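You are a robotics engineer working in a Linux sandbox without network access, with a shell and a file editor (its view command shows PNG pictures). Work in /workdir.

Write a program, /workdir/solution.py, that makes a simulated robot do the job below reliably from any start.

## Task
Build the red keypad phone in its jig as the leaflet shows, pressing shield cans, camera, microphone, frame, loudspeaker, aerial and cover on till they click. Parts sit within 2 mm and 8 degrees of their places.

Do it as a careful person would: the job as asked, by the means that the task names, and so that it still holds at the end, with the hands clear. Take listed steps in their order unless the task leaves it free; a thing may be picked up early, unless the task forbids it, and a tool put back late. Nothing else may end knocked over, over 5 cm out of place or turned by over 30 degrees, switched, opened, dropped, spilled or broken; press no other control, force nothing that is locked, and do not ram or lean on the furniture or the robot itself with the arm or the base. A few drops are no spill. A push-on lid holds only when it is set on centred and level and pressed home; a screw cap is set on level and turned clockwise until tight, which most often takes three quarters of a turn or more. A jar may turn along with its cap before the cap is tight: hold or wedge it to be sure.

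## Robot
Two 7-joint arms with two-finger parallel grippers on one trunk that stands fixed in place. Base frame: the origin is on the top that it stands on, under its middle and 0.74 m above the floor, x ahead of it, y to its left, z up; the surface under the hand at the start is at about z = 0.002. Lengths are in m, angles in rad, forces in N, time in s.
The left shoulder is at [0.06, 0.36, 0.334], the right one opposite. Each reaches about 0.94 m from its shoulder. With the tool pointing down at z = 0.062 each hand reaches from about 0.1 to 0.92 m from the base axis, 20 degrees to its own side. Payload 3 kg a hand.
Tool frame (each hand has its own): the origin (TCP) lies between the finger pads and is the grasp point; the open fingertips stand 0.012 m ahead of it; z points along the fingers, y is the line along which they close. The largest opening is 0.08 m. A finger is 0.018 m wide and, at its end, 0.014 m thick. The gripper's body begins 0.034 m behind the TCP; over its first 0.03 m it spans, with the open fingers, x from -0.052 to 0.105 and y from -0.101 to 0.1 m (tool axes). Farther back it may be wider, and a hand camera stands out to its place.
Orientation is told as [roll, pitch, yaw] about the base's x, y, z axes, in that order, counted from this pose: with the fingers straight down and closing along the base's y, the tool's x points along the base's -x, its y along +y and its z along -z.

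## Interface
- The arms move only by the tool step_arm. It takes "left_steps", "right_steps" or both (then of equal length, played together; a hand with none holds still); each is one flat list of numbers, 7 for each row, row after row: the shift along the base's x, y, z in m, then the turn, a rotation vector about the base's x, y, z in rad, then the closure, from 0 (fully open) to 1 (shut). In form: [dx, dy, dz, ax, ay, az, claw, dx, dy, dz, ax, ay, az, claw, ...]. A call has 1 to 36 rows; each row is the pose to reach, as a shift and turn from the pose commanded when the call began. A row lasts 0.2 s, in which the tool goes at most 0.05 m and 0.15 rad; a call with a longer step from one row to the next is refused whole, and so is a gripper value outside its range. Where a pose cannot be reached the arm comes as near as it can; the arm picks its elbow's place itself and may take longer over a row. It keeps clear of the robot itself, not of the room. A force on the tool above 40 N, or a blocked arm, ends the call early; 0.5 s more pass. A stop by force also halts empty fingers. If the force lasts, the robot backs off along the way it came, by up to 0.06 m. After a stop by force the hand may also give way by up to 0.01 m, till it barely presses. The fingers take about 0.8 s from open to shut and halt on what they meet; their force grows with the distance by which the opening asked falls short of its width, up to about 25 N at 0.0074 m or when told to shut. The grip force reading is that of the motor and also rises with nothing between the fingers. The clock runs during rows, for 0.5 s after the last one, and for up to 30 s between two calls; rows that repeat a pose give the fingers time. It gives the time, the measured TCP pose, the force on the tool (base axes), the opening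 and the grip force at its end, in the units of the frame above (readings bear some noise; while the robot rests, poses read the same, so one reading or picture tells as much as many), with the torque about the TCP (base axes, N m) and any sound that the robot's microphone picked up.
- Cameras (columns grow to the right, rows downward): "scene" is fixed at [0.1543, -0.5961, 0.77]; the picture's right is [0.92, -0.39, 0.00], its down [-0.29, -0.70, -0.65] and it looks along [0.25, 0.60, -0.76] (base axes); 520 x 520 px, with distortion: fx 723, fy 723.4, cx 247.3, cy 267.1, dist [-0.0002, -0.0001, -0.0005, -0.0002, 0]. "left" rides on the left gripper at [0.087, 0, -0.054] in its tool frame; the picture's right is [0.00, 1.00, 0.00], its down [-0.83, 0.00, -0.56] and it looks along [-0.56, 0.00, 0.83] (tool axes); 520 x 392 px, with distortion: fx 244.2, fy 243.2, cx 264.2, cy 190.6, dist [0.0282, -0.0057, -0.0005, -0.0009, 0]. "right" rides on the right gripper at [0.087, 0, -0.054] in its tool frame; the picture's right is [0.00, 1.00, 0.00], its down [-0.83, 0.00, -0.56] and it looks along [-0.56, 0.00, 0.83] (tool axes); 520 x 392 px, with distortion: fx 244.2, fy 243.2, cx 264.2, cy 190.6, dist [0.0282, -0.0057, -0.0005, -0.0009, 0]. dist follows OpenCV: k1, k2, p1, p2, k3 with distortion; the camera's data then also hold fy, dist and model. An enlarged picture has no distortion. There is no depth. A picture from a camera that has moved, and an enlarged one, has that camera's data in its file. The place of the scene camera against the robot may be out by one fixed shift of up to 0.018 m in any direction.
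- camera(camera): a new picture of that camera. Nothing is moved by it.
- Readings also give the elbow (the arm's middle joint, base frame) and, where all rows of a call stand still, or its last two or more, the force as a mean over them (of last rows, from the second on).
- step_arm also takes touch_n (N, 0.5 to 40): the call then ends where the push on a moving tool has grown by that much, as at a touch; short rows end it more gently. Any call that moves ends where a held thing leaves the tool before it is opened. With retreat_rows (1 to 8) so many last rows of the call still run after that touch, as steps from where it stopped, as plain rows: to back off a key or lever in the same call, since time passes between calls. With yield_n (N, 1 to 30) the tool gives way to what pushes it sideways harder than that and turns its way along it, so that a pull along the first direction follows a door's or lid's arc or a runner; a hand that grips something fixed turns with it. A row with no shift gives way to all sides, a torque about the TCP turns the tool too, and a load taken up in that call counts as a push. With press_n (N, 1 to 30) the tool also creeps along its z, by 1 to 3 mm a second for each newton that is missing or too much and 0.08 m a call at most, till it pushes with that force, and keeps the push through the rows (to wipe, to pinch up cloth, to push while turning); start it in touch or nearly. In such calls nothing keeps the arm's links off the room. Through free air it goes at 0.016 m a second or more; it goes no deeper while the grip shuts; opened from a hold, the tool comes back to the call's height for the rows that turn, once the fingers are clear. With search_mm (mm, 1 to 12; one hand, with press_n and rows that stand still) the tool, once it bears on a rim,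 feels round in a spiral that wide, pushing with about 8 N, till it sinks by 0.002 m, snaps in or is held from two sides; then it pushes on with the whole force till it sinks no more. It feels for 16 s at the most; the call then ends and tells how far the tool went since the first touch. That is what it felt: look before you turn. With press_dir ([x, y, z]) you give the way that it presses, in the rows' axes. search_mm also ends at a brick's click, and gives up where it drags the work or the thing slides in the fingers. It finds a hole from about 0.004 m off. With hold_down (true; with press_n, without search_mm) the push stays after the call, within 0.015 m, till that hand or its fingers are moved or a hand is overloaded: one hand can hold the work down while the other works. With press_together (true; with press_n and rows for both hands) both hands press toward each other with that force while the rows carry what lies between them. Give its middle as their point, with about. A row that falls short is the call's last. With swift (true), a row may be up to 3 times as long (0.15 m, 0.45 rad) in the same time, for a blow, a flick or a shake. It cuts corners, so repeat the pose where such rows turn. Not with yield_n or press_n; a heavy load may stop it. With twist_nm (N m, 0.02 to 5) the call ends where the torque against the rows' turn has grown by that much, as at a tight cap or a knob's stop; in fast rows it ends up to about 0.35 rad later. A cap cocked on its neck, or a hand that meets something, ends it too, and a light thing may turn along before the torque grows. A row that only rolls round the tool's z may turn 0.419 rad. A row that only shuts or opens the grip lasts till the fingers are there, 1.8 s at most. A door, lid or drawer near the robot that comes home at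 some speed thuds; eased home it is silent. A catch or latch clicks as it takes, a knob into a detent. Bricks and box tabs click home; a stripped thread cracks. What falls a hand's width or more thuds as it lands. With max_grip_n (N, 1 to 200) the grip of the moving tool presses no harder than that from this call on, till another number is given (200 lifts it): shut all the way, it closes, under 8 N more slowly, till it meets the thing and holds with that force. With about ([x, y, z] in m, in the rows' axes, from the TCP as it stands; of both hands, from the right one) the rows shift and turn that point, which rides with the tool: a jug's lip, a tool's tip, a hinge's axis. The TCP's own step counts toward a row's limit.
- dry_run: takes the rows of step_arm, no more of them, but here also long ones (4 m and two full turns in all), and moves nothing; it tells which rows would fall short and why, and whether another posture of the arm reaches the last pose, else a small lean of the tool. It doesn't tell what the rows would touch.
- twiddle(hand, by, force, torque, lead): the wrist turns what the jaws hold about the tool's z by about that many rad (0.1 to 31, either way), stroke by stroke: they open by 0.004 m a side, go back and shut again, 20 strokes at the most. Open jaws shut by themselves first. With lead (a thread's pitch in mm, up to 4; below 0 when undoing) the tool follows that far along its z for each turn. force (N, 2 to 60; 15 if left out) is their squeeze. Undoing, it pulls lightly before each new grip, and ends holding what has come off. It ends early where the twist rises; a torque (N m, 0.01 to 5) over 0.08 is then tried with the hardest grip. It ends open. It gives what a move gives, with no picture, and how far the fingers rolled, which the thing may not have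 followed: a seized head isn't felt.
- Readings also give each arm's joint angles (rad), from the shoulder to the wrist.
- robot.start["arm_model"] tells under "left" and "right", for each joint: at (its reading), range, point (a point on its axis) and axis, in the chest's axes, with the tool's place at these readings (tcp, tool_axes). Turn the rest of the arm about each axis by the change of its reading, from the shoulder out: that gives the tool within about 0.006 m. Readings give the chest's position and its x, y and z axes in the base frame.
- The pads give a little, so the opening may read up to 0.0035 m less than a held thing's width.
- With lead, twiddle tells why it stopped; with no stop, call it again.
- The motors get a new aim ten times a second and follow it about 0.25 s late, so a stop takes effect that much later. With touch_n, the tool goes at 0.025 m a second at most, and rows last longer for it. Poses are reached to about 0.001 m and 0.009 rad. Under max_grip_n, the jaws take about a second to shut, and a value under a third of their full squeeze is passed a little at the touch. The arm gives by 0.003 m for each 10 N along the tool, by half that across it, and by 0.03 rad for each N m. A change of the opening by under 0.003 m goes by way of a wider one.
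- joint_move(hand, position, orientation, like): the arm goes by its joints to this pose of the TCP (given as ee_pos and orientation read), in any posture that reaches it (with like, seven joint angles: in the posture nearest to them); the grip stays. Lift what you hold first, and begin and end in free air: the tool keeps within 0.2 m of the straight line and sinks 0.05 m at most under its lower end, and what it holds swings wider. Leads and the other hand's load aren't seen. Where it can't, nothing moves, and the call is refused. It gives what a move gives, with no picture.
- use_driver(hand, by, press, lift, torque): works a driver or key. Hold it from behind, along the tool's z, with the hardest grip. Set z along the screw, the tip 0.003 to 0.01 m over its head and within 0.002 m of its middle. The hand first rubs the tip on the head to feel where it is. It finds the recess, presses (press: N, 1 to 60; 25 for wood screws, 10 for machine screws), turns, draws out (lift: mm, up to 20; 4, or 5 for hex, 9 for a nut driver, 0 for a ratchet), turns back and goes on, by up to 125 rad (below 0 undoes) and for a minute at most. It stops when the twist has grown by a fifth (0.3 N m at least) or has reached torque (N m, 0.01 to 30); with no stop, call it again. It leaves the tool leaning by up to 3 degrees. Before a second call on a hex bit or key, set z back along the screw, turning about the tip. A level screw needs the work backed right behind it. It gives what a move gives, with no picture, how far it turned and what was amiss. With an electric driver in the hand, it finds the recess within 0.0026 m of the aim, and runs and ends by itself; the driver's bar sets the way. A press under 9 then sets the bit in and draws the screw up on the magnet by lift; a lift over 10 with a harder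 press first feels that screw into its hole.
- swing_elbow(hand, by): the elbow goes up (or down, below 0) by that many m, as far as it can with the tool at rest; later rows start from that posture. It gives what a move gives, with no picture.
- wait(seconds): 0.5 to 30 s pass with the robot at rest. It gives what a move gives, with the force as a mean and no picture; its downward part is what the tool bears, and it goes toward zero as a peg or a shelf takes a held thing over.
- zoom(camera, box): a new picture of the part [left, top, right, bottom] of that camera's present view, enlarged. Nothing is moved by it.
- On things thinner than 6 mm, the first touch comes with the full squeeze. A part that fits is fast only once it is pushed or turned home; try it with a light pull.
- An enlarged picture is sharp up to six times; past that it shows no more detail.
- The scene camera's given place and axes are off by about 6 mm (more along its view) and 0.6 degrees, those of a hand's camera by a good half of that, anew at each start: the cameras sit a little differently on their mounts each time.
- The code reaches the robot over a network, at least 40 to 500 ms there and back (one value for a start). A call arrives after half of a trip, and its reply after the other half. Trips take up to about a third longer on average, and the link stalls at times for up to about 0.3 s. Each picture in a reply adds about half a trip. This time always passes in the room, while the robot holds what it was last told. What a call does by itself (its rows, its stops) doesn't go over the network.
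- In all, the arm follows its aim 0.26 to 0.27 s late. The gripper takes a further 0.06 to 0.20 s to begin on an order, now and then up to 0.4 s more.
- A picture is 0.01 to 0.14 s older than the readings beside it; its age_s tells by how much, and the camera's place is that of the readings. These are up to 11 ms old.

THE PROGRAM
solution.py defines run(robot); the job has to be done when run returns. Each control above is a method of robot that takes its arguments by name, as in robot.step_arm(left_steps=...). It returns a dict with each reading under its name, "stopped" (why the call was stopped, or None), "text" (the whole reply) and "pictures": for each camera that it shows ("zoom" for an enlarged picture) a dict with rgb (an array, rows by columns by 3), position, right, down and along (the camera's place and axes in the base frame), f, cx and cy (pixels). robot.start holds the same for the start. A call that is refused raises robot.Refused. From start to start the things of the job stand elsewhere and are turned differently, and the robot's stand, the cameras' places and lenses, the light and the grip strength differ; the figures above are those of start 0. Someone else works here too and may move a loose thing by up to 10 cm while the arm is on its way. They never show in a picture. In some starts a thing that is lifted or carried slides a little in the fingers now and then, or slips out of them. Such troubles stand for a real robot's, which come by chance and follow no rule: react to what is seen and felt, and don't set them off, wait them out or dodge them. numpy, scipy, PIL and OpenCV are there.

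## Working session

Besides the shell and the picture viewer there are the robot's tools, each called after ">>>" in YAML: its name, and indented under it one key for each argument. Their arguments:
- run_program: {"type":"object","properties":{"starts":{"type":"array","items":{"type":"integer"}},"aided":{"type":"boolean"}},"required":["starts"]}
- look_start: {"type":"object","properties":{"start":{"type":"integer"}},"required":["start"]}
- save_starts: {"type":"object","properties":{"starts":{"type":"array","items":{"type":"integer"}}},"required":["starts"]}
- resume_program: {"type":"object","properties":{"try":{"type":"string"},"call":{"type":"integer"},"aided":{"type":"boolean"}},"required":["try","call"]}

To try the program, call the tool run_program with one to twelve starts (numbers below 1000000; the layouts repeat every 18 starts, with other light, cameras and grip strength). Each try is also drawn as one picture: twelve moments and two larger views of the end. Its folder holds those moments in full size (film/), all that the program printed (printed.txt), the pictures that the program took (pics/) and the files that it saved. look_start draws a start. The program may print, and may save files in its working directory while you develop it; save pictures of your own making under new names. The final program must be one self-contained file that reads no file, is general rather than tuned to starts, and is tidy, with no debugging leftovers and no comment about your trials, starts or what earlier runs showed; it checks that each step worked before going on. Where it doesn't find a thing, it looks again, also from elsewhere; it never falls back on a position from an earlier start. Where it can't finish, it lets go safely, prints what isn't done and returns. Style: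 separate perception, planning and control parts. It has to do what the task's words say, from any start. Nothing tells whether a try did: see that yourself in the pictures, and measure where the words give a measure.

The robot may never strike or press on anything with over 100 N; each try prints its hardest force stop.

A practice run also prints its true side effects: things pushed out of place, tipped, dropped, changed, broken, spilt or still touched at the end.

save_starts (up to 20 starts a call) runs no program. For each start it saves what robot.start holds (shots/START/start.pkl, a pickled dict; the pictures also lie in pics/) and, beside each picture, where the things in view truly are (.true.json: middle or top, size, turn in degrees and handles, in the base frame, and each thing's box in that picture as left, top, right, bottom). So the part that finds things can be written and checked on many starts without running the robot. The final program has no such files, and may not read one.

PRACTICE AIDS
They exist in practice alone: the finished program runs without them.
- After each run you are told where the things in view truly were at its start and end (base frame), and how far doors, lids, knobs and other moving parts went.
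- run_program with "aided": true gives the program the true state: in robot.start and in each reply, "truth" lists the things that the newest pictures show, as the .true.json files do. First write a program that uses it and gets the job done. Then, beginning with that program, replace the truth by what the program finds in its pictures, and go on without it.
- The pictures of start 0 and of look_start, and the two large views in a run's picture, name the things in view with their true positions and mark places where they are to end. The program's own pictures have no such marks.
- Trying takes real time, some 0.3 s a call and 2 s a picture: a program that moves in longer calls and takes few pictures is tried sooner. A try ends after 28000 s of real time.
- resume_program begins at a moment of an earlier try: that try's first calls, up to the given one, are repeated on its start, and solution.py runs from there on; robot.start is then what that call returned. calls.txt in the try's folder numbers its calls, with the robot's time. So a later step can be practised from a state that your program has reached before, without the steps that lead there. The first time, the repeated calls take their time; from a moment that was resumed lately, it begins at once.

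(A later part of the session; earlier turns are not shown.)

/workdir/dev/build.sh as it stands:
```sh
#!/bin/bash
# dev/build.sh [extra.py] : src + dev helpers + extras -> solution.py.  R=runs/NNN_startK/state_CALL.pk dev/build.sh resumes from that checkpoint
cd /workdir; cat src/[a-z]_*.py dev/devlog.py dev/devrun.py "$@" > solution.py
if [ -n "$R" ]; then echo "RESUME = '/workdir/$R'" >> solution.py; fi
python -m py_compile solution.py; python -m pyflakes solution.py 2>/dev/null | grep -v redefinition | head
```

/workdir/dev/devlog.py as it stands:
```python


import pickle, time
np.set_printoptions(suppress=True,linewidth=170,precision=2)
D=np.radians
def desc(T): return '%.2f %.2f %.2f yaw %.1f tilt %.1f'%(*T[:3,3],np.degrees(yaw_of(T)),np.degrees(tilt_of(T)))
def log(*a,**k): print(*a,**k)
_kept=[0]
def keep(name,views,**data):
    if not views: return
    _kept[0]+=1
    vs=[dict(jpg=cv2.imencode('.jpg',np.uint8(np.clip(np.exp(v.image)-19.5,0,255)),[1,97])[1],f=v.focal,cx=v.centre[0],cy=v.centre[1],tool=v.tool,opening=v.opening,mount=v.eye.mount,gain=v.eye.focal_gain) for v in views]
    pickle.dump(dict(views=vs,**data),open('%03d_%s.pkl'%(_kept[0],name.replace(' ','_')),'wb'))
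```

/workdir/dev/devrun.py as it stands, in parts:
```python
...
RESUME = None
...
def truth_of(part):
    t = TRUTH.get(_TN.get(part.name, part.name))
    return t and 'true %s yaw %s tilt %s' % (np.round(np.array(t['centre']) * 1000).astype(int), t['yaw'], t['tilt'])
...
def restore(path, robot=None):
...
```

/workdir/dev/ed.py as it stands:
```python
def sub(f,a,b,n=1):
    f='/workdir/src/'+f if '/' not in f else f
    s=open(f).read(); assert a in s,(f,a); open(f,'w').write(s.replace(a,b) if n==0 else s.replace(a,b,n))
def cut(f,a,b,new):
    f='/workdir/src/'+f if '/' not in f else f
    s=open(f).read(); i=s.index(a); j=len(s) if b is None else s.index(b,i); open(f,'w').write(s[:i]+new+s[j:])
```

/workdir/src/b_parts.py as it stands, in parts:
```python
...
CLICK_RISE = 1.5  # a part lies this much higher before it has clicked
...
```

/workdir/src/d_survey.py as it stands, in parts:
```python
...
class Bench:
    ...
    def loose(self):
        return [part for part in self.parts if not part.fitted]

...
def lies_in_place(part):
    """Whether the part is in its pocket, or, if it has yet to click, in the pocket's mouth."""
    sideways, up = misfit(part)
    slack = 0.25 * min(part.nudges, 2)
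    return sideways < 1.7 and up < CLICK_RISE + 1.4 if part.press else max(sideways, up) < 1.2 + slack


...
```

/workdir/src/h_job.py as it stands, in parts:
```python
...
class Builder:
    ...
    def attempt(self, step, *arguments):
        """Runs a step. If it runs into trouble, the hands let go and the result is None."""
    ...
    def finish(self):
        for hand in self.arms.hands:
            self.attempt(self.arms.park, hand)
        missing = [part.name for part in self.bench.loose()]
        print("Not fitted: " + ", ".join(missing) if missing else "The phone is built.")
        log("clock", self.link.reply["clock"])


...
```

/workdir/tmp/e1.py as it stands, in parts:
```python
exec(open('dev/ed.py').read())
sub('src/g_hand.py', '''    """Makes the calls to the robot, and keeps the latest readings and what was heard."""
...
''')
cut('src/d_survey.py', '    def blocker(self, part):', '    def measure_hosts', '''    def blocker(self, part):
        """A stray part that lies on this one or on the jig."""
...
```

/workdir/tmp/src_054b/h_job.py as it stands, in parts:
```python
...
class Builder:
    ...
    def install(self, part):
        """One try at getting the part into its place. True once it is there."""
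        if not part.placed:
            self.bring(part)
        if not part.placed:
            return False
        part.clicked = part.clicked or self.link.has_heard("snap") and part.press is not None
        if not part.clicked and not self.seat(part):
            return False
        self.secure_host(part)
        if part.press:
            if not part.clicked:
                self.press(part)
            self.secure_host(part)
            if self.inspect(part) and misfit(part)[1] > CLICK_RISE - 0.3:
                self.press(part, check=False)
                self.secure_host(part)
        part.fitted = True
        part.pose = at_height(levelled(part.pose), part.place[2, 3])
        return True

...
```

```bash
cd /workdir; cat src/b_models.py
```

```text
# ======================================================================================
# Part models: flat patches stacked from the bottom up, as seen from above.
# A part's origin is the middle of its underside, and its +y points to the phone's top.
# ======================================================================================


def box(x, y, width, length, radius=0.0):
    """Counter-clockwise outline of a rectangle with rounded corners."""
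    outline = []
    for quarter, (sx, sy) in enumerate([(1, 1), (-1, 1), (-1, -1), (1, -1)]):
        for angle in (quarter + np.linspace(0, 1, 7 if radius else 1)) * np.pi / 2:
            outline.append([x + sx * (width / 2 - radius) + radius * np.cos(angle),
                            y + sy * (length / 2 - radius) + radius * np.sin(angle)])
    return np.array(outline)


def disc(x, y, diameter):
    angles = np.linspace(0, 2 * np.pi, 32, endpoint=False)
    return np.c_[x + diameter / 2 * np.cos(angles), y + diameter / 2 * np.sin(angles)]


@dataclass
class Patch:
    outline: np.ndarray
    z: float
    colour: tuple = None  # None: an opening
    foot: float = None  # the patch tops a block that reaches down to here
    lip: float = None  # height of a recess's edge


def pocket(outer, inner, top, floor, rim_colour, floor_colour):
    """A rim with a chamfered lead-in round a recess."""
    return [Patch(outer, top, rim_colour), Patch(inner, floor, floor_colour, lip=top - 1)]


def log_colour(rgb):
    return np.log(np.asarray(rgb, np.float32) + 20)


class Model:
    """The shape and look of a thing: a height map, sample points on its edges and on its faces."""

    CELL = 0.2

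    def __init__(self, patches, symmetry=1):
        self.patches, self.symmetry = patches, symmetry
        corners = np.vstack([p.outline for p in patches])
        self.size = np.r_[np.ptp(corners, axis=0), max(p.z for p in patches)]
        self.radius = np.linalg.norm(corners, axis=1).max()
        self.corner = corners.min(0) - 2
        self.labels = np.full(np.ceil((self.size[1::-1] + 4) / self.CELL).astype(int), -1, np.int32)
        for i, patch in enumerate(patches):
            cells = np.round((patch.outline - self.corner) / self.CELL * 16).astype(np.int32)
            cv2.fillPoly(self.labels, [cells], i, shift=4)
        self.known = np.array([p.colour is not None for p in patches] + [False])
        self.heights = np.where(self.known, [p.z for p in patches] + [0], -np.inf)
        self.colours = log_colour([p.colour or (0, 0, 0) for p in patches] + [(0, 0, 0)])
        self.points, self.normals, self.contrasts, self.owners = self._edge_samples()
        self.face_points, self.face_owners = self._face_samples()
        self.template = self._template()

    def label_at(self, xy):
        cells = np.round((xy[..., :2] - self.corner) / self.CELL).astype(int)
        cells = np.clip(cells, 0, np.array(self.labels.shape[::-1]) - 1)
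        return self.labels[cells[..., 1], cells[..., 0]]

    def height_at(self, xy):
        return self.heights[self.label_at(xy)]

    def _edge_samples(self):
        samples = []
        for i, patch in enumerate(self.patches):
            ring = np.vstack([patch.outline, patch.outline[:1]])
            along = np.r_[0, np.cumsum(np.linalg.norm(np.diff(ring, axis=0), axis=1))]
            count = int(max(12, along[-1] / np.clip(self.radius / 14, 0.5, 2.5)))
            at = (np.arange(count) + 0.5) * along[-1] / count
            side = np.searchsorted(along, at) - 1
            tangent = unit(ring[side + 1] - ring[side])
            xy = ring[side] + tangent * (at - along[side])[:, None]
            normal = np.c_[tangent[:, 1], -tangent[:, 0]]
            inner, outer = self.label_at(xy - 0.35 * normal), self.label_at(xy + 0.35 * normal)
            contrast = self.colours[i] - self.colours[outer]
            signed = self.known[i] & self.known[outer] & (np.linalg.norm(contrast, axis=1) > 0.4)
            contrast = unit(contrast) * signed[:, None]
            keep = (inner == i) & (outer < i)
            for z in [patch.lip or patch.z] + ([] if patch.foot is None else [patch.foot]):
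                rows = np.c_[xy, np.full(count, z), normal, np.zeros(count), contrast, np.full(count, i)]
                samples.append(rows[keep])
        samples = np.vstack(samples)
        return samples[:, :3], samples[:, 3:6], samples[:, 6:9], samples[:, 9].astype(int)

    def _face_samples(self):
        step = self.radius / 22
        xy = np.mgrid[-self.radius:self.radius:step, -self.radius:self.radius:step].reshape(2, -1).T
        labels = self.label_at(xy)
        keep = self.known[labels]
        for shift in ((1, 0), (0, 1), (-1, 0), (0, -1)):
            keep &= self.label_at(xy + np.array(shift) * max(0.4, step / 3)) == labels
        return np.c_[xy, self.heights[labels]][keep], labels[keep]

    def _template(self):
        """A few edge points with their normals, and a few face points with their colours, for a coarse search."""
        def spread(chosen, count):
            chosen = np.flatnonzero(chosen)
            return chosen[np.unique(np.linspace(0, len(chosen) - 1, count).astype(int))] if len(chosen) else chosen

        upper = np.array([self.patches[i].foot != z for i, z in zip(self.owners, self.points[:, 2])])
        broad = np.array([np.ptp(p.outline, axis=0).min() > self.radius / 20 + 0.45 for p in self.patches])
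        marked = (self.contrasts.any(1) | ~self.known[self.owners]) & broad[self.owners]
        edges = np.r_[spread(upper & (self.owners == 0), 36), spread(upper & marked, 24)]
        shades, shade_of = np.unique(self.colours[self.face_owners], axis=0, return_inverse=True)
        shares = np.sqrt(np.bincount(shade_of.ravel()))
        faces = np.concatenate([spread(shade_of.ravel() == i, round(24 * share / shares.sum()))
                                for i, share in enumerate(shares)])
        return self.points[edges], self.normals[edges], self.face_points[faces], shades, shade_of.ravel()[faces]

    def turned_to(self, T, yaw):
        """Of the poses that look the same as T, the one nearest to the yaw."""
        turn = wrap(yaw - yaw_of(T))
        return T @ flat(0, 0, 0, turn - wrap(turn, 2 * np.pi / self.symmetry) if self.symmetry else turn)

    def rim(self, T):
        """Points round the thing's lower and upper outline."""
        return apply(T, self.points[self.owners == 0])

    def hides(self, points, eye):
        """Whether the thing stands between the points and the eye; all in its own frame."""
        rays = eye - points
        rises = np.array([0.5, 1.0, 1.7, 2.6, 3.8, 5.5, 8.0])[:, None, None]
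        probes = points + rays / np.maximum(rays[:, 2:], 1.0) * rises
        return np.any(self.height_at(probes) > probes[..., 2] + 0.3, axis=0)


RED, BLACK, GOLD, STEEL = (125, 42, 38), (48, 50, 52), (185, 152, 78), (180, 178, 168)
GREEN, WHITE, CHIP = (46, 92, 72), (188, 188, 178), (40, 42, 40)


def jig_model():
    patches = [Patch(box(0, 0, 91.8, 161.8, 6), 9.45, (154, 151, 142))]
    for sx, sy in itertools.product((-1, 1), repeat=2):
        for thickness, top in ((4.6, 12.4), (2.4, 14.5)):
            patches += [Patch(box(sx * (32 - thickness / 2), sy * 58.3, thickness, 12), top, BLACK, foot=10),
                        Patch(box(sx * 21.4, sy * (69 - thickness / 2), 12, thickness), top, BLACK, foot=10)]
    return Model(patches, symmetry=2)


def tray_model(width):
    return Model([Patch(box(0, 0, width, 146, 8), 4, (150, 155, 155))], symmetry=2)


def shell_model():
    return Model(
        [Patch(box(0, 0, 54, 128, 4.5), 7.2, RED, foot=0.3), Patch(box(0, 0, 50.8, 124.8, 3), 1.2, RED, lip=6.5)]
        + pocket(box(0, 17.1, 47.6, 63.6, 2.5), box(0, 17.1, 43.7, 59.6, 0.8), 4.8, 1.2, RED, RED)
        + pocket(box(0, 54.3, 18.2, 10.2, 2.5), box(0, 54.3, 15.6, 7.6, 1.3), 4.8, 1.2, RED, RED)
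        + [Patch(box(0, 18.6, 37.9, 50.8, 0.8), 1.4, (40, 41, 35)), Patch(box(0, 54.3, 9.6, 1.5, 0.7), 1.3, BLACK),
           Patch(box(0, -38.6, 42.6, 40.7), 0.6)])


def earpiece_model():
    return Model([Patch(box(0, 0, 15, 7, 1), 2.6, BLACK, foot=0), Patch(box(0, 0, 8, 5, 0.6), 2.8, STEEL),
                  Patch(box(-5.7, 0, 1.4, 4), 2.9, GOLD), Patch(box(5.7, 0, 1.4, 4), 2.9, GOLD)], symmetry=2)


def display_model():
    return Model([Patch(box(0, 0, 43, 59, 0.8), 2.4, (142, 140, 130), foot=0),
                  Patch(box(0, 13.2, 26, 9), 2.45, WHITE), Patch(box(0, -19.8, 24, 17.6), 2.45, (160, 105, 48)),
                  Patch(box(0, -24.6, 16, 3.7), 3.2, GOLD)])


def keypad_model():
    domes = [Patch(disc(x, y, 4.3), 4.7, (132, 132, 121)) for x in (-15, 0, 15) for y in (1.7, -4.4, -11, -17.6)]
    return Model([Patch(box(0, 0, 49.7, 46.8, 3), 4.5, (180, 180, 170), foot=2.4),
                  Patch(box(-17, 14, 9.5, 10.7, 2.5), 4.7, (70, 131, 90)),
                  Patch(box(17, 14, 9.5, 10.7, 2.5), 4.7, (167, 81, 76))] + domes)


def board_model():
    chips = [(-9, 29, 17.7, 13.5, 2.4), (13.5, 29, 8.5, 6.4, 2.4), (-12, 6, 9.2, 9.2, 1.7), (3, 7, 6.2, 7.2, 1.7),
             (-16, -44, 6.1, 6.1, 1.7)]
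    contacts = [Patch(box(x, y, 1.3, 4.2), 3.5, GOLD) for x in (-2.5, 0, 2.5) for y in (-18.3, -25.3)]
    return Model(
        [Patch(box(0, 0, 50, 124, 3), 1.0, GREEN, foot=0)]
        + pocket(box(0, 50, 11.4, 11.4, 1.8), box(0, 50, 8.9, 8.9, 0.6), 3.6, 1.0, STEEL, GREEN)
        + pocket(box(14, -53, 9.8, 9.8, 2.2), box(14, -53, 7.5, 7.5, 1.2), 2.5, 1.0, STEEL, GREEN)
        + [Patch(box(-9, 29, 22.1, 18, 1), 2.3, STEEL), Patch(box(-9, 29, 20.6, 16.4, 0.4), 1, GREEN, lip=2.7),
           Patch(box(13.5, 29, 13.1, 10.9, 1), 2.3, STEEL), Patch(box(13.5, 29, 11.6, 9.4, 0.4), 1, GREEN, lip=2.7)]
        + [Patch(box(x, y, w, h), z, CHIP) for x, y, w, h, z in chips]
        + [Patch(box(15, 4.1, 4, 6), 2.1, STEEL), Patch(box(-6.1, -54.9, 8, 6), 2.8, STEEL),
           Patch(box(0, -21.8, 17, 27, 0.5), 3.3, STEEL), Patch(box(0, -21.8, 10.9, 12.8), 3.45, CHIP)] + contacts)


def can_model(width, length, height):
    holes = [Patch(disc(sx * width / 4, sy * length / 4, 1.05), height, BLACK) for sx in (-1, 1) for sy in (-1, 1)]
    return Model([Patch(box(0, 0, width - 0.15, length - 0.15, 1.2), height - 0.2, STEEL, foot=0)] + holes, symmetry=2)


def microphone_model():
    return Model([Patch(box(0, 0, 7, 7, 0.9), 2.1, (58, 96, 144), foot=0), Patch(disc(0, 0, 4.35), 2.3, GOLD)],
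                 symmetry=4)


def camera_model():
    return Model([Patch(box(0, 0, 8.4, 8.4, 0.4), 3.6, BLACK, foot=0), Patch(disc(0, 0, 6.4), 5.6, BLACK),
                  Patch(disc(0, 0, 3.2), 5.7, (40, 60, 95))], symmetry=4)


def frame_model():
    rims = [(box(-15.4, 52.4, 10, 16, 2), box(-15.4, 52.4, 7.8, 13.8, 1), 6.3),
            (box(15, 54, 13, 12, 2), box(15, 54, 10.8, 9.8, 1), 6.3),
            (disc(-8, 26, 27.1), disc(-8, 26, 24.6), 6.4), (disc(14.7, 20, 12.9), disc(14.7, 20, 10.8), 5.5),
            (box(0, -19.1, 43.2, 58.2, 2.5), box(0, -19.1, 40.8, 55.8, 1), 6.4),
            (box(0, -54.7, 42.8, 12, 2), box(0, -54.7, 40.8, 9.9, 1), 5.5)]
    return Model(
        [Patch(box(0, 0, 50, 124, 3), 6.3, BLACK, foot=0.1), Patch(box(0, 0, 47.4, 121.6, 2), 3.8, BLACK, lip=6.9)]
        + [patch for outer, inner, top in rims for patch in pocket(outer, inner, top, 3.8, BLACK, BLACK)]
        + [Patch(box(0, 50, 12, 12), 3.8), Patch(box(0, -22, 16, 26.1), 3.8),
           Patch(np.array([(8.1, -12.6), (12.1, -9), (8.1, -9)]), 3.85, WHITE)]
        + [Patch(box(x, 6.9, 1.9, 3.8), 4, GOLD) for x in (-15, -11.5, -8)])


def aerial_model():
    bars = [(-10.4, 2.5, 14), (-12, -2.5, 11), (-10.4, 0, 8), (-2, 0, 4.8)]
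    posts = [(-16.8, 0, 6), (-7, -1.25, 3.5), (-3.9, 1.25, 3.5)]
    trace = [box(s * x, s * y, w, 1.1) for x, y, w in bars for s in (-1, 1)]
    trace += [box(s * x, s * y, 1.1, h) for x, y, h in posts for s in (-1, 1)]
    return Model([Patch(box(0, 0, 40, 9, 1), 4, BLACK, foot=0)] + [Patch(t, 4.1, (175, 124, 85)) for t in trace],
                 symmetry=2)


def motor_model():
    return Model([Patch(disc(0, 0, 10), 2.8, STEEL, foot=0), Patch(disc(0, 0, 7.2), 3.1, (181, 160, 75))], symmetry=0)


def loudspeaker_model():
    return Model([Patch(disc(0, 0, 24), 4, BLACK, foot=0), Patch(disc(0, 0, 15), 5.3, STEEL)], symmetry=0)


def sim_model():
    outline = np.array([(7.5, -12.5), (7.5, 9.5), (4.5, 12.5), (-7.5, 12.5), (-7.5, -12.5)])
    return Model([Patch(outline, 0.8, (207, 179, 64), foot=0)])


def torch_model():
    return Model([Patch(box(0, 0, 10, 9, 1), 5.6, WHITE, foot=0), Patch(disc(0, 0, 3), 5.8, (196, 184, 102))],
                 symmetry=2)


def jack_model():
    pads = [Patch(box(x, y, 1.1, 2.2), 5.1, (210, 165, 80)) for x in (-2, 2) for y in (-3, 3)]
    return Model([Patch(box(0, 0, 7, 13, 0.5), 5, (194, 114, 59), foot=0)] + pads, symmetry=2)


def battery_model():
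    contacts = [Patch(box(x, 23.6, 2.3, 6.3), 6.6, GOLD) for x in (-15, -11.5, -8)]
    return Model([Patch(box(0, 0, 40, 55, 0.8), 6.5, (48, 70, 104), foot=0),
                  Patch(box(0, 22.5, 38, 8.3), 6.55, WHITE)] + contacts)


def cover_model():
    slots = [Patch(box(-7.8, 26.2 + 3.2 * k, w, 1.2, 0.6), 11.6, BLACK) for k, w in
             ((-2, 12), (-1, 17), (0, 19), (1, 17), (2, 12))]
    return Model([Patch(box(0, 0, 54, 128, 4.5), 10.7, RED, foot=0), Patch(box(0, 50.2, 13, 13, 3), 11.6, BLACK),
                  Patch(disc(15, 54.1, 7), 11.6, WHITE)] + slots)
```

```bash
cd /workdir; cat > tmp/e2.py <<'EOF'
exec(open('dev/ed.py').read())
sub('src/d_survey.py', '''    slack = 0.25 * min(part.nudges, 2)
    return sideways < 1.7 and up < CLICK_RISE + 1.4 if part.press else max(sideways, up) < 1.2 + slack
''', '''    if part.press:
        return sideways < (3.0 if part.clicked else 1.7) and up < CLICK_RISE + 1.4
    return max(sideways, up) < 1.2 + 0.25 * min(part.nudges, 2)
''')
EOF
python tmp/e2.py
cat > dev/x2.py <<'EOF'
def run(robot):
    b = restore(RESUME, robot); p = b.bench.loose()[0]
    for _ in range(9):
        p.tries += 1
        b.attempt(b.install, p)
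        if p.fitted: break
    log(truth_of(p))
    b.finish()
EOF
dev/build.sh
```

```text
(no output)
```

>>> run_program:
  starts: [43,40,30,21,23,24]
  aided: true

```text
start 43: the program ran to its end; ended at 1262 s after 948 calls; force stops 0; side effects: none; picture: runs/055_start43/film.png
truly, at the start (base frame, m): front shell middle [0.423, 0.701, 0.006], turned 90.0 degrees; earpiece middle [0.364, 0.31, 0.015], turned -100.0 degrees; circuit board middle [0.241, 0.668, 0.015], turned -114.0 degrees; vibration motor middle [0.303, 0.227, 0.015], turned -100.0 degrees; earphone jack middle [0.295, 0.184, 0.016], turned -100.0 degrees; torch module middle [0.272, 0.328, 0.016], turned -100.0 degrees; sim card middle [0.25, 0.204, 0.013], turned -100.0 degrees; phone battery middle [0.438, 0.218, 0.006], turned 12.0 degrees; large shield can middle [0.142, 0.276, 0.001], turned 36.0 degrees; small shield can middle [0.348, 0.217, 0.012], turned -100.0 degrees; phone camera middle [0.341, 0.176, 0.016], turned -100.0 degrees; microphone middle [0.319, 0.322, 0.014], turned -100.0 degrees; inner frame middle [0.382, 0.562, 0.005], turned 15.0 degrees; round loudspeaker middle [0.311, 0.276, 0.016], turned -100.0 degrees; aerial middle [0.261, 0.267, 0.015], turned -100.0 degrees; back cover middle [0.454, 0.362, 0.008], turned 0.0 degrees
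truly, at the end (base frame, m): front shell middle [0.315, 0.42, 0.016], turned -90.0 degrees; earpiece middle [0.369, 0.42, 0.015], turned -90.0 degrees; circuit board middle [0.314, 0.42, 0.019], turned -90.0 degrees; vibration motor middle [0.303, 0.227, 0.015], turned -100.0 degrees; earphone jack middle [0.295, 0.184, 0.016], turned -100.0 degrees; torch module middle [0.271, 0.328, 0.016], turned -100.0 degrees; sim card middle [0.25, 0.204, 0.013], turned -100.0 degrees; phone battery middle [0.438, 0.218, 0.006], turned 12.0 degrees; phone camera middle [0.364, 0.42, 0.021], turned -90.0 degrees; microphone middle [0.261, 0.406, 0.02], turned -83.0 degrees; inner frame middle [0.315, 0.42, 0.023], turned -90.0 degrees; round loudspeaker middle [0.311, 0.276, 0.016], turned -100.0 degrees; aerial middle [0.261, 0.267, 0.015], turned -100.0 degrees; back cover middle [0.454, 0.362, 0.008], turned 0.0 degrees; small parts mat middle [0.307, 0.253, 0.008], turned -100.0 degrees; ribbed parts mat middle [0.205, 0.594, 0.007], turned -116.0 degrees
p 0.75 w 49.20
    low 1 floor 44
   held [0.05 0.02 0.01] [-0.02 -0.05  0.04] sup 0.74 w 49.20
   release at [-0.  0.  0.] F 0.1
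refused
the left hand does not get there
== inner frame clock 1239.9
 -- try inner frame true [315 420  23] yaw -90.0 tilt 0 call 907 real 1130
refused
the left hand does not get there
== inner frame clock 1241.2
 -- try inner frame true [315 420  23] yaw -90.0 tilt 0 call 908 real 1131
refused
the left hand does not get there
== inner frame clock 1242.6
 -- try inner frame true [315 420  23] yaw -90.0 tilt 0 call 909 real 1132
refused
the left hand does not get there
== inner frame clock 1243.9
 -- try inner frame true [315 420  23] yaw -90.0 tilt 0 call 910 real 1132
refused
the left hand does not get there
== inner frame clock 1245.3
 -- try inner frame true [315 420  23] yaw -90.0 tilt 0 call 911 real 1133
refused
the left hand does not get there
== inner frame clock 1246.7
 -- try inner frame true [315 420  23] yaw -90.0 tilt 0 call 912 real 1134
refused
the left hand does not get there
== inner frame clock 1248.1
 -- try inner frame true [315 420  23] yaw -90.0 tilt 0 call 913 real 1135
refused
the left hand does not get there
== inner frame clock 1249.5
 -- try inner frame true [315 420  23] yaw -90.0 tilt 0 call 914 real 1136
refused
the left hand does not get there
== inner frame clock 1250.9
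 -- try inner frame true [315 420  23] yaw -90.0 tilt 0 call 915 real 1136
refused
the left hand does not get there
== inner frame clock 1252.3
 -- try inner frame true [315 420  23] yaw -90.0 tilt 0 call 916 real 1137
refused
the left hand does not get there
== inner frame clock 1253.6
 -- try inner frame true [315 420  23] yaw -90.0 tilt 0 call 917 real 1138
refused
the left hand does not get there
== inner frame clock 1254.9
 -- try inner frame true [315 420  23] yaw -90.0 tilt 0 call 918 real 1139
refused
the left hand does not get there
== inner frame clock 1256.2
 -- try inner frame true [315 420  23] yaw -90.0 tilt 0 call 919 real 1140
refused
the left hand does not get there
== inner frame clock 1257.5
 -- try inner frame true [315 420  23] yaw -90.0 tilt 0 call 920 real 1140
refused
the left hand does not get there
== inner frame clock 1259.0
 -- try inner frame true [315 420  23] yaw -90.0 tilt 0 call 921 real 1141
refused
the left hand does not get there
refused
the left hand does not get there
Not fitted: inner frame, aerial, vibration motor, loudspeaker, SIM card, torch, earphone jack, battery, back cover
clock 1261.7

start 40: the program ran to its end; ended at 1472 s after 1049 calls; force stops 0; side effects: none; picture: runs/055_start40/film.png
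truly, at the start (base frame, m): front shell middle [0.452, 0.708, 0.006], turned 133.0 degrees; earpiece middle [0.193, 0.27, 0.015], turned -75.0 degrees; earphone jack middle [0.183, 0.126, 0.016], turned -75.0 degrees; torch module middle [0.101, 0.248, 0.016], turned -75.0 degrees; sim card middle [0.133, 0.126, 0.013], turned -75.0 degrees; phone battery middle [0.443, 0.084, 0.006], turned -72.0 degrees; large shield can middle [0.144, 0.09, 0.006], turned -41.0 degrees; small shield can middle [0.217, 0.179, 0.012], turned -75.0 degrees; inner frame middle [0.38, 0.409, 0.005], turned 7.0 degrees; round loudspeaker middle [0.159, 0.217, 0.016], turned -75.0 degrees; aerial middle [0.117, 0.188, 0.015], turned -75.0 degrees; back cover middle [0.398, 0.231, 0.008], turned -8.0 degrees; eyecup middle [0.435, -0.08, 0.012], turned -90.0 degrees; leaflet middle [0.552, 0.355, 0.135], turned -90.0 degrees; pillar middle [0.345, -0.095, 0.086], turned -90.0 degrees; clamp knob middle [0.315, 0.0, 0.014], turned -90.0 degrees
truly, at the end (base frame, m): front shell middle [0.265, 0.37, 0.016], turned -90.0 degrees; keypad middle [0.226, 0.37, 0.014], turned -90.0 degrees; circuit board middle [0.265, 0.37, 0.019], turned -90.0 degrees; earphone jack middle [0.204, 0.102, 0.016], turned -75.0 degrees; torch module middle [0.123, 0.224, 0.016], turned -75.0 degrees; sim card middle [0.243, 0.37, 0.022], turned -90.0 degrees; phone battery middle [0.443, 0.084, 0.006], turned -72.0 degrees; inner frame middle [0.265, 0.37, 0.022], turned -89.0 degrees; round loudspeaker middle [0.291, 0.378, 0.025], turned -90.0 degrees; aerial middle [0.21, 0.369, 0.024], turned -90.0 degrees; back cover middle [0.398, 0.231, 0.008], turned -8.0 degrees; focus bracket middle [0.31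, -0.506, 0.025], turned -84.0 degrees
.6 tilt 5.0 aside None
no hand gets there
== SIM card clock 1351.1
 -- try SIM card true [243 370  22] yaw -90.0 tilt 5 call 983 real 1285
  plan SIM card 243.07 370.73 21.83 yaw -89.6 tilt 5.0 aside None
   steep 0.46 ['0.71', '0.06', '0.06'] 0.15 -0.28 0.01 yaw -0.2 tilt 5.0
   found 242.76 370.53 21.98 yaw -89.6 tilt 7.4 sup 0.78 like 0.74
  plan SIM card 243.07 370.73 21.83 yaw -89.6 tilt 5.0 aside None
   steep 0.45 ['0.71', '0.06', '0.06'] 0.12 -0.13 0.01 yaw -0.2 tilt 5.0
   found 242.92 370.59 21.62 yaw -89.8 tilt 5.9 sup 0.74 like 0.75
  plan SIM card 242.92 370.59 21.62 yaw -89.8 tilt 5.9 aside None
no hand gets there
== SIM card clock 1378.0
 -- try SIM card true [243 370  22] yaw -90.0 tilt 5 call 998 real 1305
  plan SIM card 242.92 370.59 21.62 yaw -89.8 tilt 5.9 aside None
   steep 0.47 ['0.71', '0.06', '0.06'] -0.24 -0.11 -0.02 yaw -0.1 tilt 5.9
   found 242.79 370.79 21.44 yaw -89.8 tilt 6.2 sup 0.74 like 0.75
  plan SIM card 242.92 370.59 21.62 yaw -89.8 tilt 5.9 aside None
   steep 0.46 ['0.72', '0.06', '0.06'] -0.14 0.10 -0.01 yaw -0.0 tilt 5.9
   found 242.97 370.65 21.80 yaw -89.8 tilt 6.4 sup 0.75 like 0.74
  plan SIM card 242.97 370.65 21.80 yaw -89.8 tilt 6.4 aside None
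no hand gets there
== SIM card clock 1406.3
 -- try SIM card true [243 370  22] yaw -90.0 tilt 5 call 1014 real 1329
  plan SIM card 242.97 370.65 21.80 yaw -89.8 tilt 6.4 aside None
   steep 0.45 ['0.71', '0.07', '0.06'] 0.07 -0.16 0.01 yaw -0.1 tilt 6.4
   found 242.79 370.55 21.84 yaw -89.7 tilt 6.5 sup 0.76 like 0.74
  plan SIM card 242.97 370.65 21.80 yaw -89.8 tilt 6.4 aside None
   steep 0.45 ['0.71', '0.06', '0.06'] 0.03 -0.23 0.00 yaw -0.0 tilt 6.4
   found 242.72 370.61 21.51 yaw -89.8 tilt 6.2 sup 0.72 like 0.74
  plan SIM card 242.72 370.61 21.51 yaw -89.8 tilt 6.2 aside None
no hand gets there
== SIM card clock 1434.3
 -- try SIM card true [243 370  22] yaw -90.0 tilt 5 call 1030 real 1349
  plan SIM card 242.72 370.61 21.51 yaw -89.8 tilt 6.2 aside None
   steep 0.47 ['0.72', '0.07', '0.06'] -0.08 0.18 -0.01 yaw -0.1 tilt 6.2
   found 242.83 370.60 21.69 yaw -89.8 tilt 6.1 sup 0.72 like 0.75
  plan SIM card 242.72 370.61 21.51 yaw -89.8 tilt 6.2 aside None
   steep 0.46 ['0.72', '0.06', '0.06'] 0.02 0.05 0.00 yaw -0.1 tilt 6.2
   found 242.72 370.49 21.97 yaw -89.6 tilt 6.4 sup 0.77 like 0.75
  plan SIM card 242.72 370.49 21.97 yaw -89.6 tilt 6.4 aside None
no hand gets there
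Not fitted: SIM card, torch, earphone jack, battery, back cover
clock 1472.3

start 30: the program ran to its end; ended at 327 s after 224 calls; force stops 0; side effects: none; picture: runs/055_start30/film.png
truly, at the start (base frame, m): front shell middle [0.437, 0.563, 0.006], turned 0.0 degrees; keypad middle [0.228, 0.466, 0.015], turned -81.0 degrees; display middle [0.22, 0.546, 0.015], turned -88.0 degrees; earpiece middle [0.34, 0.245, 0.015], turned -86.0 degrees; circuit board middle [0.212, 0.627, 0.015], turned -82.0 degrees; vibration motor middle [0.3, 0.15, 0.015], turned -86.0 degrees; earphone jack middle [0.303, 0.106, 0.016], turned -86.0 degrees; torch module middle [0.246, 0.241, 0.016], turned -86.0 degrees; sim card middle [0.254, 0.115, 0.013], turned -86.0 degrees; phone battery middle [0.429, 0.096, 0.006], turned -30.0 degrees; large shield can middle [0.346, 0.367, 0.012], turned 102.0 degrees; small shield can middle [0.346, 0.151, 0.012], turned -86.0 degrees; phone camera middle [0.349, 0.109, 0.016], turned -86.0 degrees; inner frame middle [0.435, 0.413, 0.005], turned -13.0 degrees; round loudspeaker middle [0.297, 0.2, 0.016], turned -86.0 degrees; aerial middle [0.25, 0.179, 0.015], turned -86.0 degrees
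truly, at the end (base frame, m): front shell middle [0.315, 0.32, 0.016], turned -90.0 degrees; keypad middle [0.228, 0.466, 0.015], turned -81.0 degrees; earpiece middle [0.34, 0.245, 0.015], turned -86.0 degrees; vibration motor middle [0.3, 0.15, 0.015], turned -86.0 degrees; earphone jack middle [0.303, 0.106, 0.016], turned -86.0 degrees; torch module middle [0.246, 0.241, 0.016], turned -86.0 degrees; sim card middle [0.254, 0.115, 0.013], turned -86.0 degrees; phone battery middle [0.429, 0.096, 0.006], turned -30.0 degrees; large shield can middle [0.345, 0.425, 0.003], turned 90.0 degrees; small shield can middle [0.346, 0.151, 0.012], turned -86.0 degrees; phone camera middle [0.349, 0.109, 0.016], turned -86.0 degrees; inner frame middle [0.435, 0.413, 0.005], turned -13.0 degrees; round loudspeaker middle [0.297, 0.2, 0.016], turned -86.0 degrees; aerial middle [0.25, 0.179, 0.015], turned -86.0 degrees; back cover middle [0.453, 0.259, 0.008], turned 6.0 degrees; small parts mat middle [0.298, 0.176, 0.008], turned -86.0 degrees
 F -1.0
   held [ 0.28  0.17 -0.13] [ 0.06 -0.02 -0.01] sup 0.82 w 53.90
    low 2 floor 37
   held [-0.05 -0.19  0.03] [ 0.03 -0.06 -0.03] sup 0.82 w 53.90
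   release at [ 0. -0.  0.] F -0.5
refused
the left hand does not get there
== front shell clock 307.2
 -- try front shell true [315 320  16] yaw -90.0 tilt 0 call 193 real 238
refused
the left hand does not get there
== front shell clock 308.5
 -- try front shell true [315 320  16] yaw -90.0 tilt 0 call 194 real 238
refused
the left hand does not get there
== front shell clock 309.8
 -- try front shell true [315 320  16] yaw -90.0 tilt 0 call 195 real 239
refused
the left hand does not get there
== front shell clock 311.2
 -- try front shell true [315 320  16] yaw -90.0 tilt 0 call 196 real 239
refused
the left hand does not get there
== front shell clock 312.4
 -- try front shell true [315 320  16] yaw -90.0 tilt 0 call 197 real 240
refused
the left hand does not get there
== front shell clock 313.8
 -- try front shell true [315 320  16] yaw -90.0 tilt 0 call 198 real 241
refused
the left hand does not get there
== front shell clock 315.0
 -- try front shell true [315 320  16] yaw -90.0 tilt 0 call 199 real 241
refused
the left hand does not get there
== front shell clock 316.3
 -- try front shell true [315 320  16] yaw -90.0 tilt 0 call 200 real 242
refused
the left hand does not get there
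== front shell clock 317.6
 -- try front shell true [315 320  16] yaw -90.0 tilt 0 call 201 real 243
refused
the left hand does not get there
== front shell clock 318.9
 -- try front shell true [315 320  16] yaw -90.0 tilt 0 call 202 real 243
refused
the left hand does not get there
== front shell clock 320.2
 -- try front shell true [315 320  16] yaw -90.0 tilt 0 call 203 real 244
refused
the left hand does not get there
== front shell clock 321.5
 -- try front shell true [315 320  16] yaw -90.0 tilt 0 call 204 real 245
refused
the left hand does not get there
== front shell clock 322.7
 -- try front shell true [315 320  16] yaw -90.0 tilt 0 call 205 real 245
refused
the left hand does not get there
== front shell clock 324.0
 -- try front shell true [315 320  16] yaw -90.0 tilt 0 call 206 real 246
refused
the left hand does not get there
refused
the left hand does not get there
Not fitted: front shell, earpiece, display, keypad, circuit board, small shield can, large shield can, microphone, camera, inner frame, aerial, vibration motor, loudspeaker, SIM card, torch, earphone jack, battery, back cover
clock 326.6

start 21: the program ran to its end; ended at 1229 s after 856 calls; force stops 0; side effects: none; picture: runs/055_start21/film.png
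truly, at the start (base frame, m): front shell middle [0.453, 0.383, 0.006], turned 11.0 degrees; keypad middle [0.282, 0.15, 0.015], turned -60.0 degrees; display middle [0.245, 0.221, 0.015], turned -67.0 degrees; earpiece middle [0.302, -0.124, 0.015], turned -85.0 degrees; circuit board middle [0.208, 0.294, 0.015], turned -61.0 degrees; vibration motor middle [0.264, -0.22, 0.015], turned -85.0 degrees; earphone jack middle [0.267, -0.263, 0.016], turned -85.0 degrees; torch module middle [0.208, -0.13, 0.016], turned -85.0 degrees; sim card middle [0.218, -0.255, 0.013], turned -85.0 degrees; phone battery middle [0.152, -0.051, 0.004], turned 109.0 degrees; large shield can middle [0.473, 0.095, 0.007], turned -105.0 degrees; small shield can middle [0.31, -0.218, 0.012], turned -85.0 degrees; phone camera middle [0.313, -0.26, 0.016], turned -85.0 degrees; inner frame middle [0.469, 0.106, 0.005], turned -3.0 degrees; round loudspeaker middle [0.26, -0.17, 0.016], turned -85.0 degrees; aerial middle [0.213, -0.192, 0.015], turned -85.0 degrees
truly, at the end (base frame, m): front shell middle [0.315, 0.02, 0.016], turned -90.0 degrees; circuit board middle [0.315, 0.021, 0.019], turned -90.0 degrees; torch module middle [0.208, -0.13, 0.016], turned -85.0 degrees; phone battery middle [0.152, -0.051, 0.004], turned 109.0 degrees; large shield can middle [0.472, 0.084, 0.007], turned 177.0 degrees; small shield can middle [0.344, 0.007, 0.02], turned -90.0 degrees; phone camera middle [0.313, -0.26, 0.016], turned -85.0 degrees; inner frame middle [0.467, 0.118, 0.005], turned -2.0 degrees; round loudspeaker middle [0.26, -0.17, 0.016], turned -85.0 degrees; back cover middle [0.395, -0.175, 0.008], turned -6.0 degrees; microscope head middle [0.315, -0.735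, 0.054], turned -6.0 degrees; gooseneck light middle [0.275, -0.453, 0.048], turned -90.0 degrees; microscope base middle [0.345, -0.595, 0.019], turned -90.0 degrees; pillar middle [0.395, -0.445, 0.086], turned -90.0 degrees; gooseneck light middle [0.335, -0.453, 0.048], turned -90.0 degrees
 tilt 0.0')
the right hand does not get there
== large shield can clock 1087.3
 -- try large shield can true [472  86   7] yaw 178.0 tilt 0 call 756 real 1002
  plan large shield can 471.40 86.47 5.80 yaw 177.6 tilt 0.0 direct ('right', 1, 'cost 17.8 open 25 turn 180', '-5.00 0.00 12.80 yaw 180.0 tilt 0.0')
   steep 0.80 ['0.87', '0.10', '0.09'] -0.33 0.41 0.00 yaw 0.0 tilt 0.0
   found 471.61 85.93 5.34 yaw 177.6 tilt 0.5 sup 0.83 like 1.00
  plan large shield can 471.65 85.93 5.37 yaw 177.6 tilt 0.0 direct ('right', 1, 'cost 19.9 open 25 turn 180', '-5.00 0.00 13.23 yaw 180.0 tilt 0.0')
the right hand does not get there
== large shield can clock 1120.7
 -- try large shield can true [472  85   7] yaw 177.0 tilt 0 call 783 real 1033
  plan large shield can 471.65 85.93 5.37 yaw 177.6 tilt 0.0 direct ('left', 1, 'cost 21.4 open 25 turn 180', '0.00 0.00 13.08 yaw 0.0 tilt 0.0')
   steep 0.71 ['0.83', '0.12', '0.09'] -0.47 0.45 0.00 yaw 0.1 tilt 0.0
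   found 472.02 85.42 5.82 yaw 177.7 tilt 0.5 sup 0.93 like 1.00
  plan large shield can 472.00 85.42 5.81 yaw 177.7 tilt 0.0 direct ('left', 1, 'cost 22.4 open 22 turn 180', '0.00 0.00 12.80 yaw 0.0 tilt 0.0')
the left hand does not get there
== large shield can clock 1156.5
 -- try large shield can true [471  84   7] yaw 177.0 tilt 0 call 812 real 1060
  plan large shield can 472.00 85.42 5.81 yaw 177.7 tilt 0.0 direct ('left', 1, 'cost 24.9 open 22 turn 0', '5.00 0.00 12.80 yaw 0.0 tilt 0.0')
   steep 0.72 ['0.82', '0.09', '0.06'] 0.54 1.89 0.00 yaw -0.3 tilt 0.0
   found 471.36 83.50 5.74 yaw 177.2 tilt 0.2 sup 0.91 like 0.96
  plan large shield can 471.42 83.42 5.80 yaw 177.1 tilt 0.0 aside None
  slide to 471.57 86.41 5.80 yaw 177.1 tilt 0.0
    touch z 8.10 F 2.1
    drag z 8.20 F 2.9
== large shield can clock 1192.6
 -- try large shield can true [471  86   7] yaw 177.0 tilt 0 call 827 real 1093
  plan large shield can 471.57 86.41 5.80 yaw 177.1 tilt 0.0 direct ('left', 1, 'cost 21.8 open 25 turn 0', '5.00 0.00 12.80 yaw 0.0 tilt 0.0')
   steep 0.75 ['0.81', '0.12', '0.10'] 0.49 0.22 0.00 yaw 0.2 tilt 0.0
   found 470.98 86.22 5.44 yaw 177.3 tilt 0.6 sup 0.91 like 0.96
  plan large shield can 471.32 86.18 5.80 yaw 177.2 tilt 0.0 direct ('left', 1, 'cost 21.8 open 25 turn 0', '5.00 0.00 12.80 yaw 0.0 tilt 0.0')
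the left hand does not get there
Not fitted: large shield can, microphone, camera, inner frame, aerial, vibration motor, loudspeaker, SIM card, torch, earphone jack, battery, back cover
clock 1228.5

start 23: the program ran to its end; ended at 914 s after 929 calls; force stops 0; side effects: none; picture: runs/055_start23/film.png
truly, at the start (base frame, m): front shell middle [0.429, 0.303, 0.006], turned 15.0 degrees; keypad middle [0.242, 0.151, 0.015], turned -78.0 degrees; display middle [0.23, 0.23, 0.015], turned -85.0 degrees; earpiece middle [0.33, -0.128, 0.015], turned -88.0 degrees; circuit board middle [0.218, 0.311, 0.015], turned -79.0 degrees; vibration motor middle [0.288, -0.222, 0.015], turned -88.0 degrees; earphone jack middle [0.289, -0.265, 0.016], turned -88.0 degrees; torch module middle [0.236, -0.13, 0.016], turned -88.0 degrees; sim card middle [0.241, -0.256, 0.013], turned -88.0 degrees; phone battery middle [0.43, -0.266, 0.006], turned -170.0 degrees; large shield can middle [0.318, 0.12, 0.006], turned -166.0 degrees; small shield can middle [0.334, -0.222, 0.012], turned -88.0 degrees; phone camera middle [0.335, -0.264, 0.016], turned -88.0 degrees; microphone middle [0.284, -0.126, 0.014], turned -88.0 degrees; inner frame middle [0.44, 0.125, 0.005], turned -19.0 degrees; round loudspeaker middle [0.286, -0.172, 0.016], turned -88.0 degrees
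truly, at the end (base frame, m): front shell middle [0.315, 0.02, 0.016], turned -90.0 degrees; back cover middle [0.315, 0.02, 0.025], turned -90.0 degrees; pillar middle [0.395, -0.445, 0.086], turned -90.0 degrees; gooseneck light middle [0.335, -0.454, 0.048], turned -90.0 degrees; gooseneck light middle [0.275, -0.454, 0.048], turned -90.0 degrees; microscope base middle [0.345, -0.595, 0.019], turned -90.0 degrees; peg rack middle [0.335, -0.445, 0.013], turned -90.0 degrees; microscope head middle [0.315, -0.735, 0.054], turned -6.0 degrees; eyecup middle [0.485, -0.505, 0.012], turned -90.0 degrees; clamp knob middle [0.365, -0.35, 0.014], turned -90.0 degrees
0.00 14.80 yaw -90.0 tilt 0.0')
   before grip [-0.06  0.23 -0.  ] sup 0.86 F -0.4
   held [ 0.04 -0.03  0.46] [ 1.1   0.28 -0.96] sup 0.77 w 6.30
    low 4 floor 47
   held [-0.06 -0.04  0.03] [-0.07  0.68  0.38] sup 0.82 w 6.30
   release at [0.   0.   1.08] F 0.5
   host inner frame -0.32 0.15 16.10 yaw 0.1 tilt 0.0
   host front shell -0.19 -0.26 10.00 yaw -0.1 tilt 0.0 sup 0.80 vis 0.17
   RESULT earphone jack [-0.02  0.07  0.18] [0.84 1.34 0.25] misfit 0.07 0.35 sup 0.87 like 1.00
== battery clock 823.5
 -- try battery true [ 430 -266    6] yaw -170.0 tilt 0 call 831 real 781
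  plan battery 429.20 -266.58 2.00 yaw -170.5 tilt 0.0 direct ('left', 0, 'cost 0.3 open 45 turn 0', '0.00 0.00 15.60 yaw 90.0 tilt 0.0')
   steep 0.47 ['0.63', '0.08', '0.05'] -1.21 0.67 -0.00 yaw 0.1 tilt 0.0
   found 430.47 -267.12 1.86 yaw -170.6 tilt 0.4 sup 0.85 like 0.95
  plan battery 430.43 -267.00 2.00 yaw -170.6 tilt 0.0 direct ('left', 0, 'cost 0.3 open 45 turn 0', '0.00 0.00 15.60 yaw 90.0 tilt 0.0')
   before grip [-0.07  0.14  0.  ] sup 0.85 F -0.1
   held [-0.12  0.46 -0.38] [ 0.52 -0.11 -0.01] sup 0.86 w 39.30
    low 2 floor 48
   held [ 0.03 -0.79  0.53] [-0.46  0.22 -0.03] sup 0.83 w 39.30
   release at [-0.   -0.    0.34] F -0.4
   host inner frame 0.15 -0.44 16.10 yaw 0.0 tilt 0.0
   host front shell 0.18 -0.12 10.00 yaw -0.1 tilt 0.0 sup 0.84 vis 0.17
   RESULT battery [-0.23  0.25  0.46] [0.48 0.31 0.01] misfit 0.31 0.79 sup 0.86 like 0.95
== back cover clock 854.2
 -- try back cover None call 865 real 820
  plan back cover 447.09 -77.42 2.00 yaw -4.1 tilt 0.0 direct ('left', 0, 'cost 0.9 open 59 turn 0', '0.00 0.00 16.30 yaw -90.0 tilt 0.0')
   steep 0.68 ['0.62'] -0.10 0.48 -0.00 yaw -0.1 tilt 0.0
   found 447.09 -76.83 2.43 yaw -4.2 tilt 0.5 sup 0.90 like 0.95
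  plan back cover 447.13 -77.33 2.00 yaw -4.2 tilt 0.0 direct ('left', 0, 'cost 0.9 open 59 turn 0', '0.00 0.00 16.30 yaw -90.0 tilt 0.0')
   before grip [0.23 0.36 0.  ] sup 0.87 F -0.5
   held [ 0.39 -0.03  0.  ] [0.03 0.12 0.19] sup 0.80 w 53.90
    low 1 floor 50
   held [-0.1  -0.23 -0.23] [-0.12  0.29  0.  ] sup 0.80 w 53.90
   release at [-0. -0.  0.] F -0.3
   RESULT back cover [ 0.06 -0.18  0.33] [ 0.4   1.9  -0.14] misfit 0.40 1.64 sup 0.87 like 0.95
    press z 32.20 F 1.0
    press z 32.00 F 2.1
      heard snap at call 921 step_arm
    press z 31.00 F 3.0
   RESULT back cover [ 0.11  0.23 -0.38] [ 0.1   0.13 -0.11] misfit 0.32 -0.21 sup 0.83 like 0.93
The phone is built.
clock 914.4

start 24: the program ran to its end; ended at 1155 s after 1076 calls; force stops 0; side effects: none; picture: runs/055_start24/film.png
truly, at the start (base frame, m): front shell middle [0.448, 0.298, 0.006], turned 145.0 degrees; keypad middle [0.279, 0.132, 0.015], turned -85.0 degrees; display middle [0.276, 0.212, 0.015], turned -92.0 degrees; earpiece middle [0.301, -0.118, 0.015], turned -88.0 degrees; circuit board middle [0.272, 0.294, 0.015], turned -86.0 degrees; vibration motor middle [0.257, -0.211, 0.015], turned -88.0 degrees; earphone jack middle [0.259, -0.255, 0.016], turned -88.0 degrees; torch module middle [0.207, -0.119, 0.016], turned -88.0 degrees; sim card middle [0.21, -0.245, 0.013], turned -88.0 degrees; phone battery middle [0.188, 0.0, 0.005], turned -140.0 degrees; large shield can middle [0.353, 0.184, 0.006], turned -15.0 degrees; small shield can middle [0.303, -0.212, 0.012], turned -88.0 degrees; phone camera middle [0.305, -0.254, 0.016], turned -88.0 degrees; inner frame middle [0.422, 0.127, 0.005], turned 7.0 degrees; round loudspeaker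 middle [0.256, -0.161, 0.016], turned -88.0 degrees; aerial middle [0.208, -0.181, 0.015], turned -88.0 degrees
truly, at the end (base frame, m): front shell middle [0.315, 0.02, 0.016], turned -90.0 degrees; inner frame middle [0.315, 0.02, 0.022], turned -90.0 degrees; back cover middle [0.315, 0.02, 0.025], turned -90.0 degrees; microscope head middle [0.315, -0.735, 0.054], turned -6.0 degrees; gooseneck light middle [0.275, -0.454, 0.048], turned -90.0 degrees; microscope base middle [0.345, -0.595, 0.019], turned -90.0 degrees; pillar middle [0.395, -0.445, 0.086], turned -90.0 degrees; gooseneck light middle [0.335, -0.454, 0.048], turned -90.0 degrees
0.0 tilt 0.0')
   steep 0.56 ['0.68', '0.07', '0.07'] 0.29 0.37 -0.01 yaw 0.4 tilt 2.0
   found 296.88 20.12 22.96 yaw -90.2 tilt 1.6 sup 0.86 like 0.94
  plan battery 296.88 20.12 22.96 yaw -90.2 tilt 1.6 direct ('right', 0, 'cost 0.3 open 45 turn 0', '0.00 0.00 15.60 yaw 90.0 tilt 0.0')
   before grip [ 0.04 -0.43 -0.  ] sup 0.84 F -0.3
   held [ 0.32  0.79 -0.54] [-0.03 -0.42  0.15] sup 0.85 w 39.30
   held [ 0.08  0.32 -0.21] [ 0.2  -0.01  0.15] sup 0.82 w 39.30
   release at [0. 0. 0.] F 1.6
   host inner frame -0.03 -0.33 16.10 yaw 0.1 tilt 0.0
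   host front shell 0.03 0.67 10.00 yaw 0.1 tilt 0.0 sup 0.80 vis 0.16
   RESULT battery [-0.31 -1.32  1.75] [-1.87  0.32 -0.17] misfit 1.30 2.75 sup 0.80 like 0.95
    touch z 30.80 F 2.9
    drag z 29.80 F 3.0
== battery clock 1076.0
 -- try battery true [297  20  26] yaw -90.0 tilt 1 call 1004 real 1088
   host inner frame -0.14 -0.32 16.10 yaw -0.2 tilt 0.0
   host front shell -0.31 0.78 10.00 yaw -0.0 tilt 0.0 sup 0.82 vis 0.22
   RESULT battery [-0.17  0.7   0.74] [ 2.21 -0.17 -0.84] misfit 0.85 1.85 sup 0.66 like 0.92
    touch z 29.70 F 2.5
    drag z 28.90 F 3.4
== battery clock 1097.5
 -- try battery true [296  20  26] yaw -90.0 tilt 0 call 1018 real 1122
   host inner frame -0.58 -0.09 16.10 yaw -0.1 tilt 0.0
   host front shell -0.71 0.27 10.00 yaw 0.1 tilt 0.0 sup 0.77 vis 0.22
   RESULT battery [-0.3   0.22  0.31] [ 0.86 -0.23 -0.49] misfit 0.50 0.80 sup 0.75 like 0.93
== back cover clock 1102.7
 -- try back cover None call 1026 real 1129
  plan back cover 427.07 -59.54 2.00 yaw -27.7 tilt 0.0 direct ('right', 0, 'cost 0.6 open 59 turn 0', '0.00 0.00 16.30 yaw 90.0 tilt 0.0')
   steep 0.77 ['0.65', '0.04'] 0.10 0.27 0.00 yaw -0.1 tilt 0.0
   found 427.36 -59.30 1.68 yaw -27.7 tilt 0.4 sup 0.88 like 0.99
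  plan back cover 427.14 -59.61 2.00 yaw -27.7 tilt 0.0 direct ('right', 0, 'cost 0.6 open 59 turn 0', '0.00 0.00 16.30 yaw 90.0 tilt 0.0')
   before grip [-0.11  0.5  -0.  ] sup 0.78 F -0.1
   held [-0.19  0.4  -0.33] [0.33 0.2  0.16] sup 0.78 w 53.80
    low 1 floor 50
   held [ 0.13  0.13 -0.09] [-0.   -0.17 -0.14] sup 0.75 w 53.80
   release at [-0. -0.  0.] F 0.5
   RESULT back cover [ 0.4  -0.32  0.72] [0.3  0.16 0.1 ] misfit 0.61 1.12 sup 0.83 like 0.99
    press z 32.30 F 0.3
    press z 32.10 F 2.4
      heard snap at call 1064 step_arm
    press z 31.00 F 2.4
   RESULT back cover [ 0.11 -0.7   0.19] [-0.24  0.14  0.09] misfit 0.74 0.52 sup 0.82 like 0.97
The phone is built.
clock 1154.7
```

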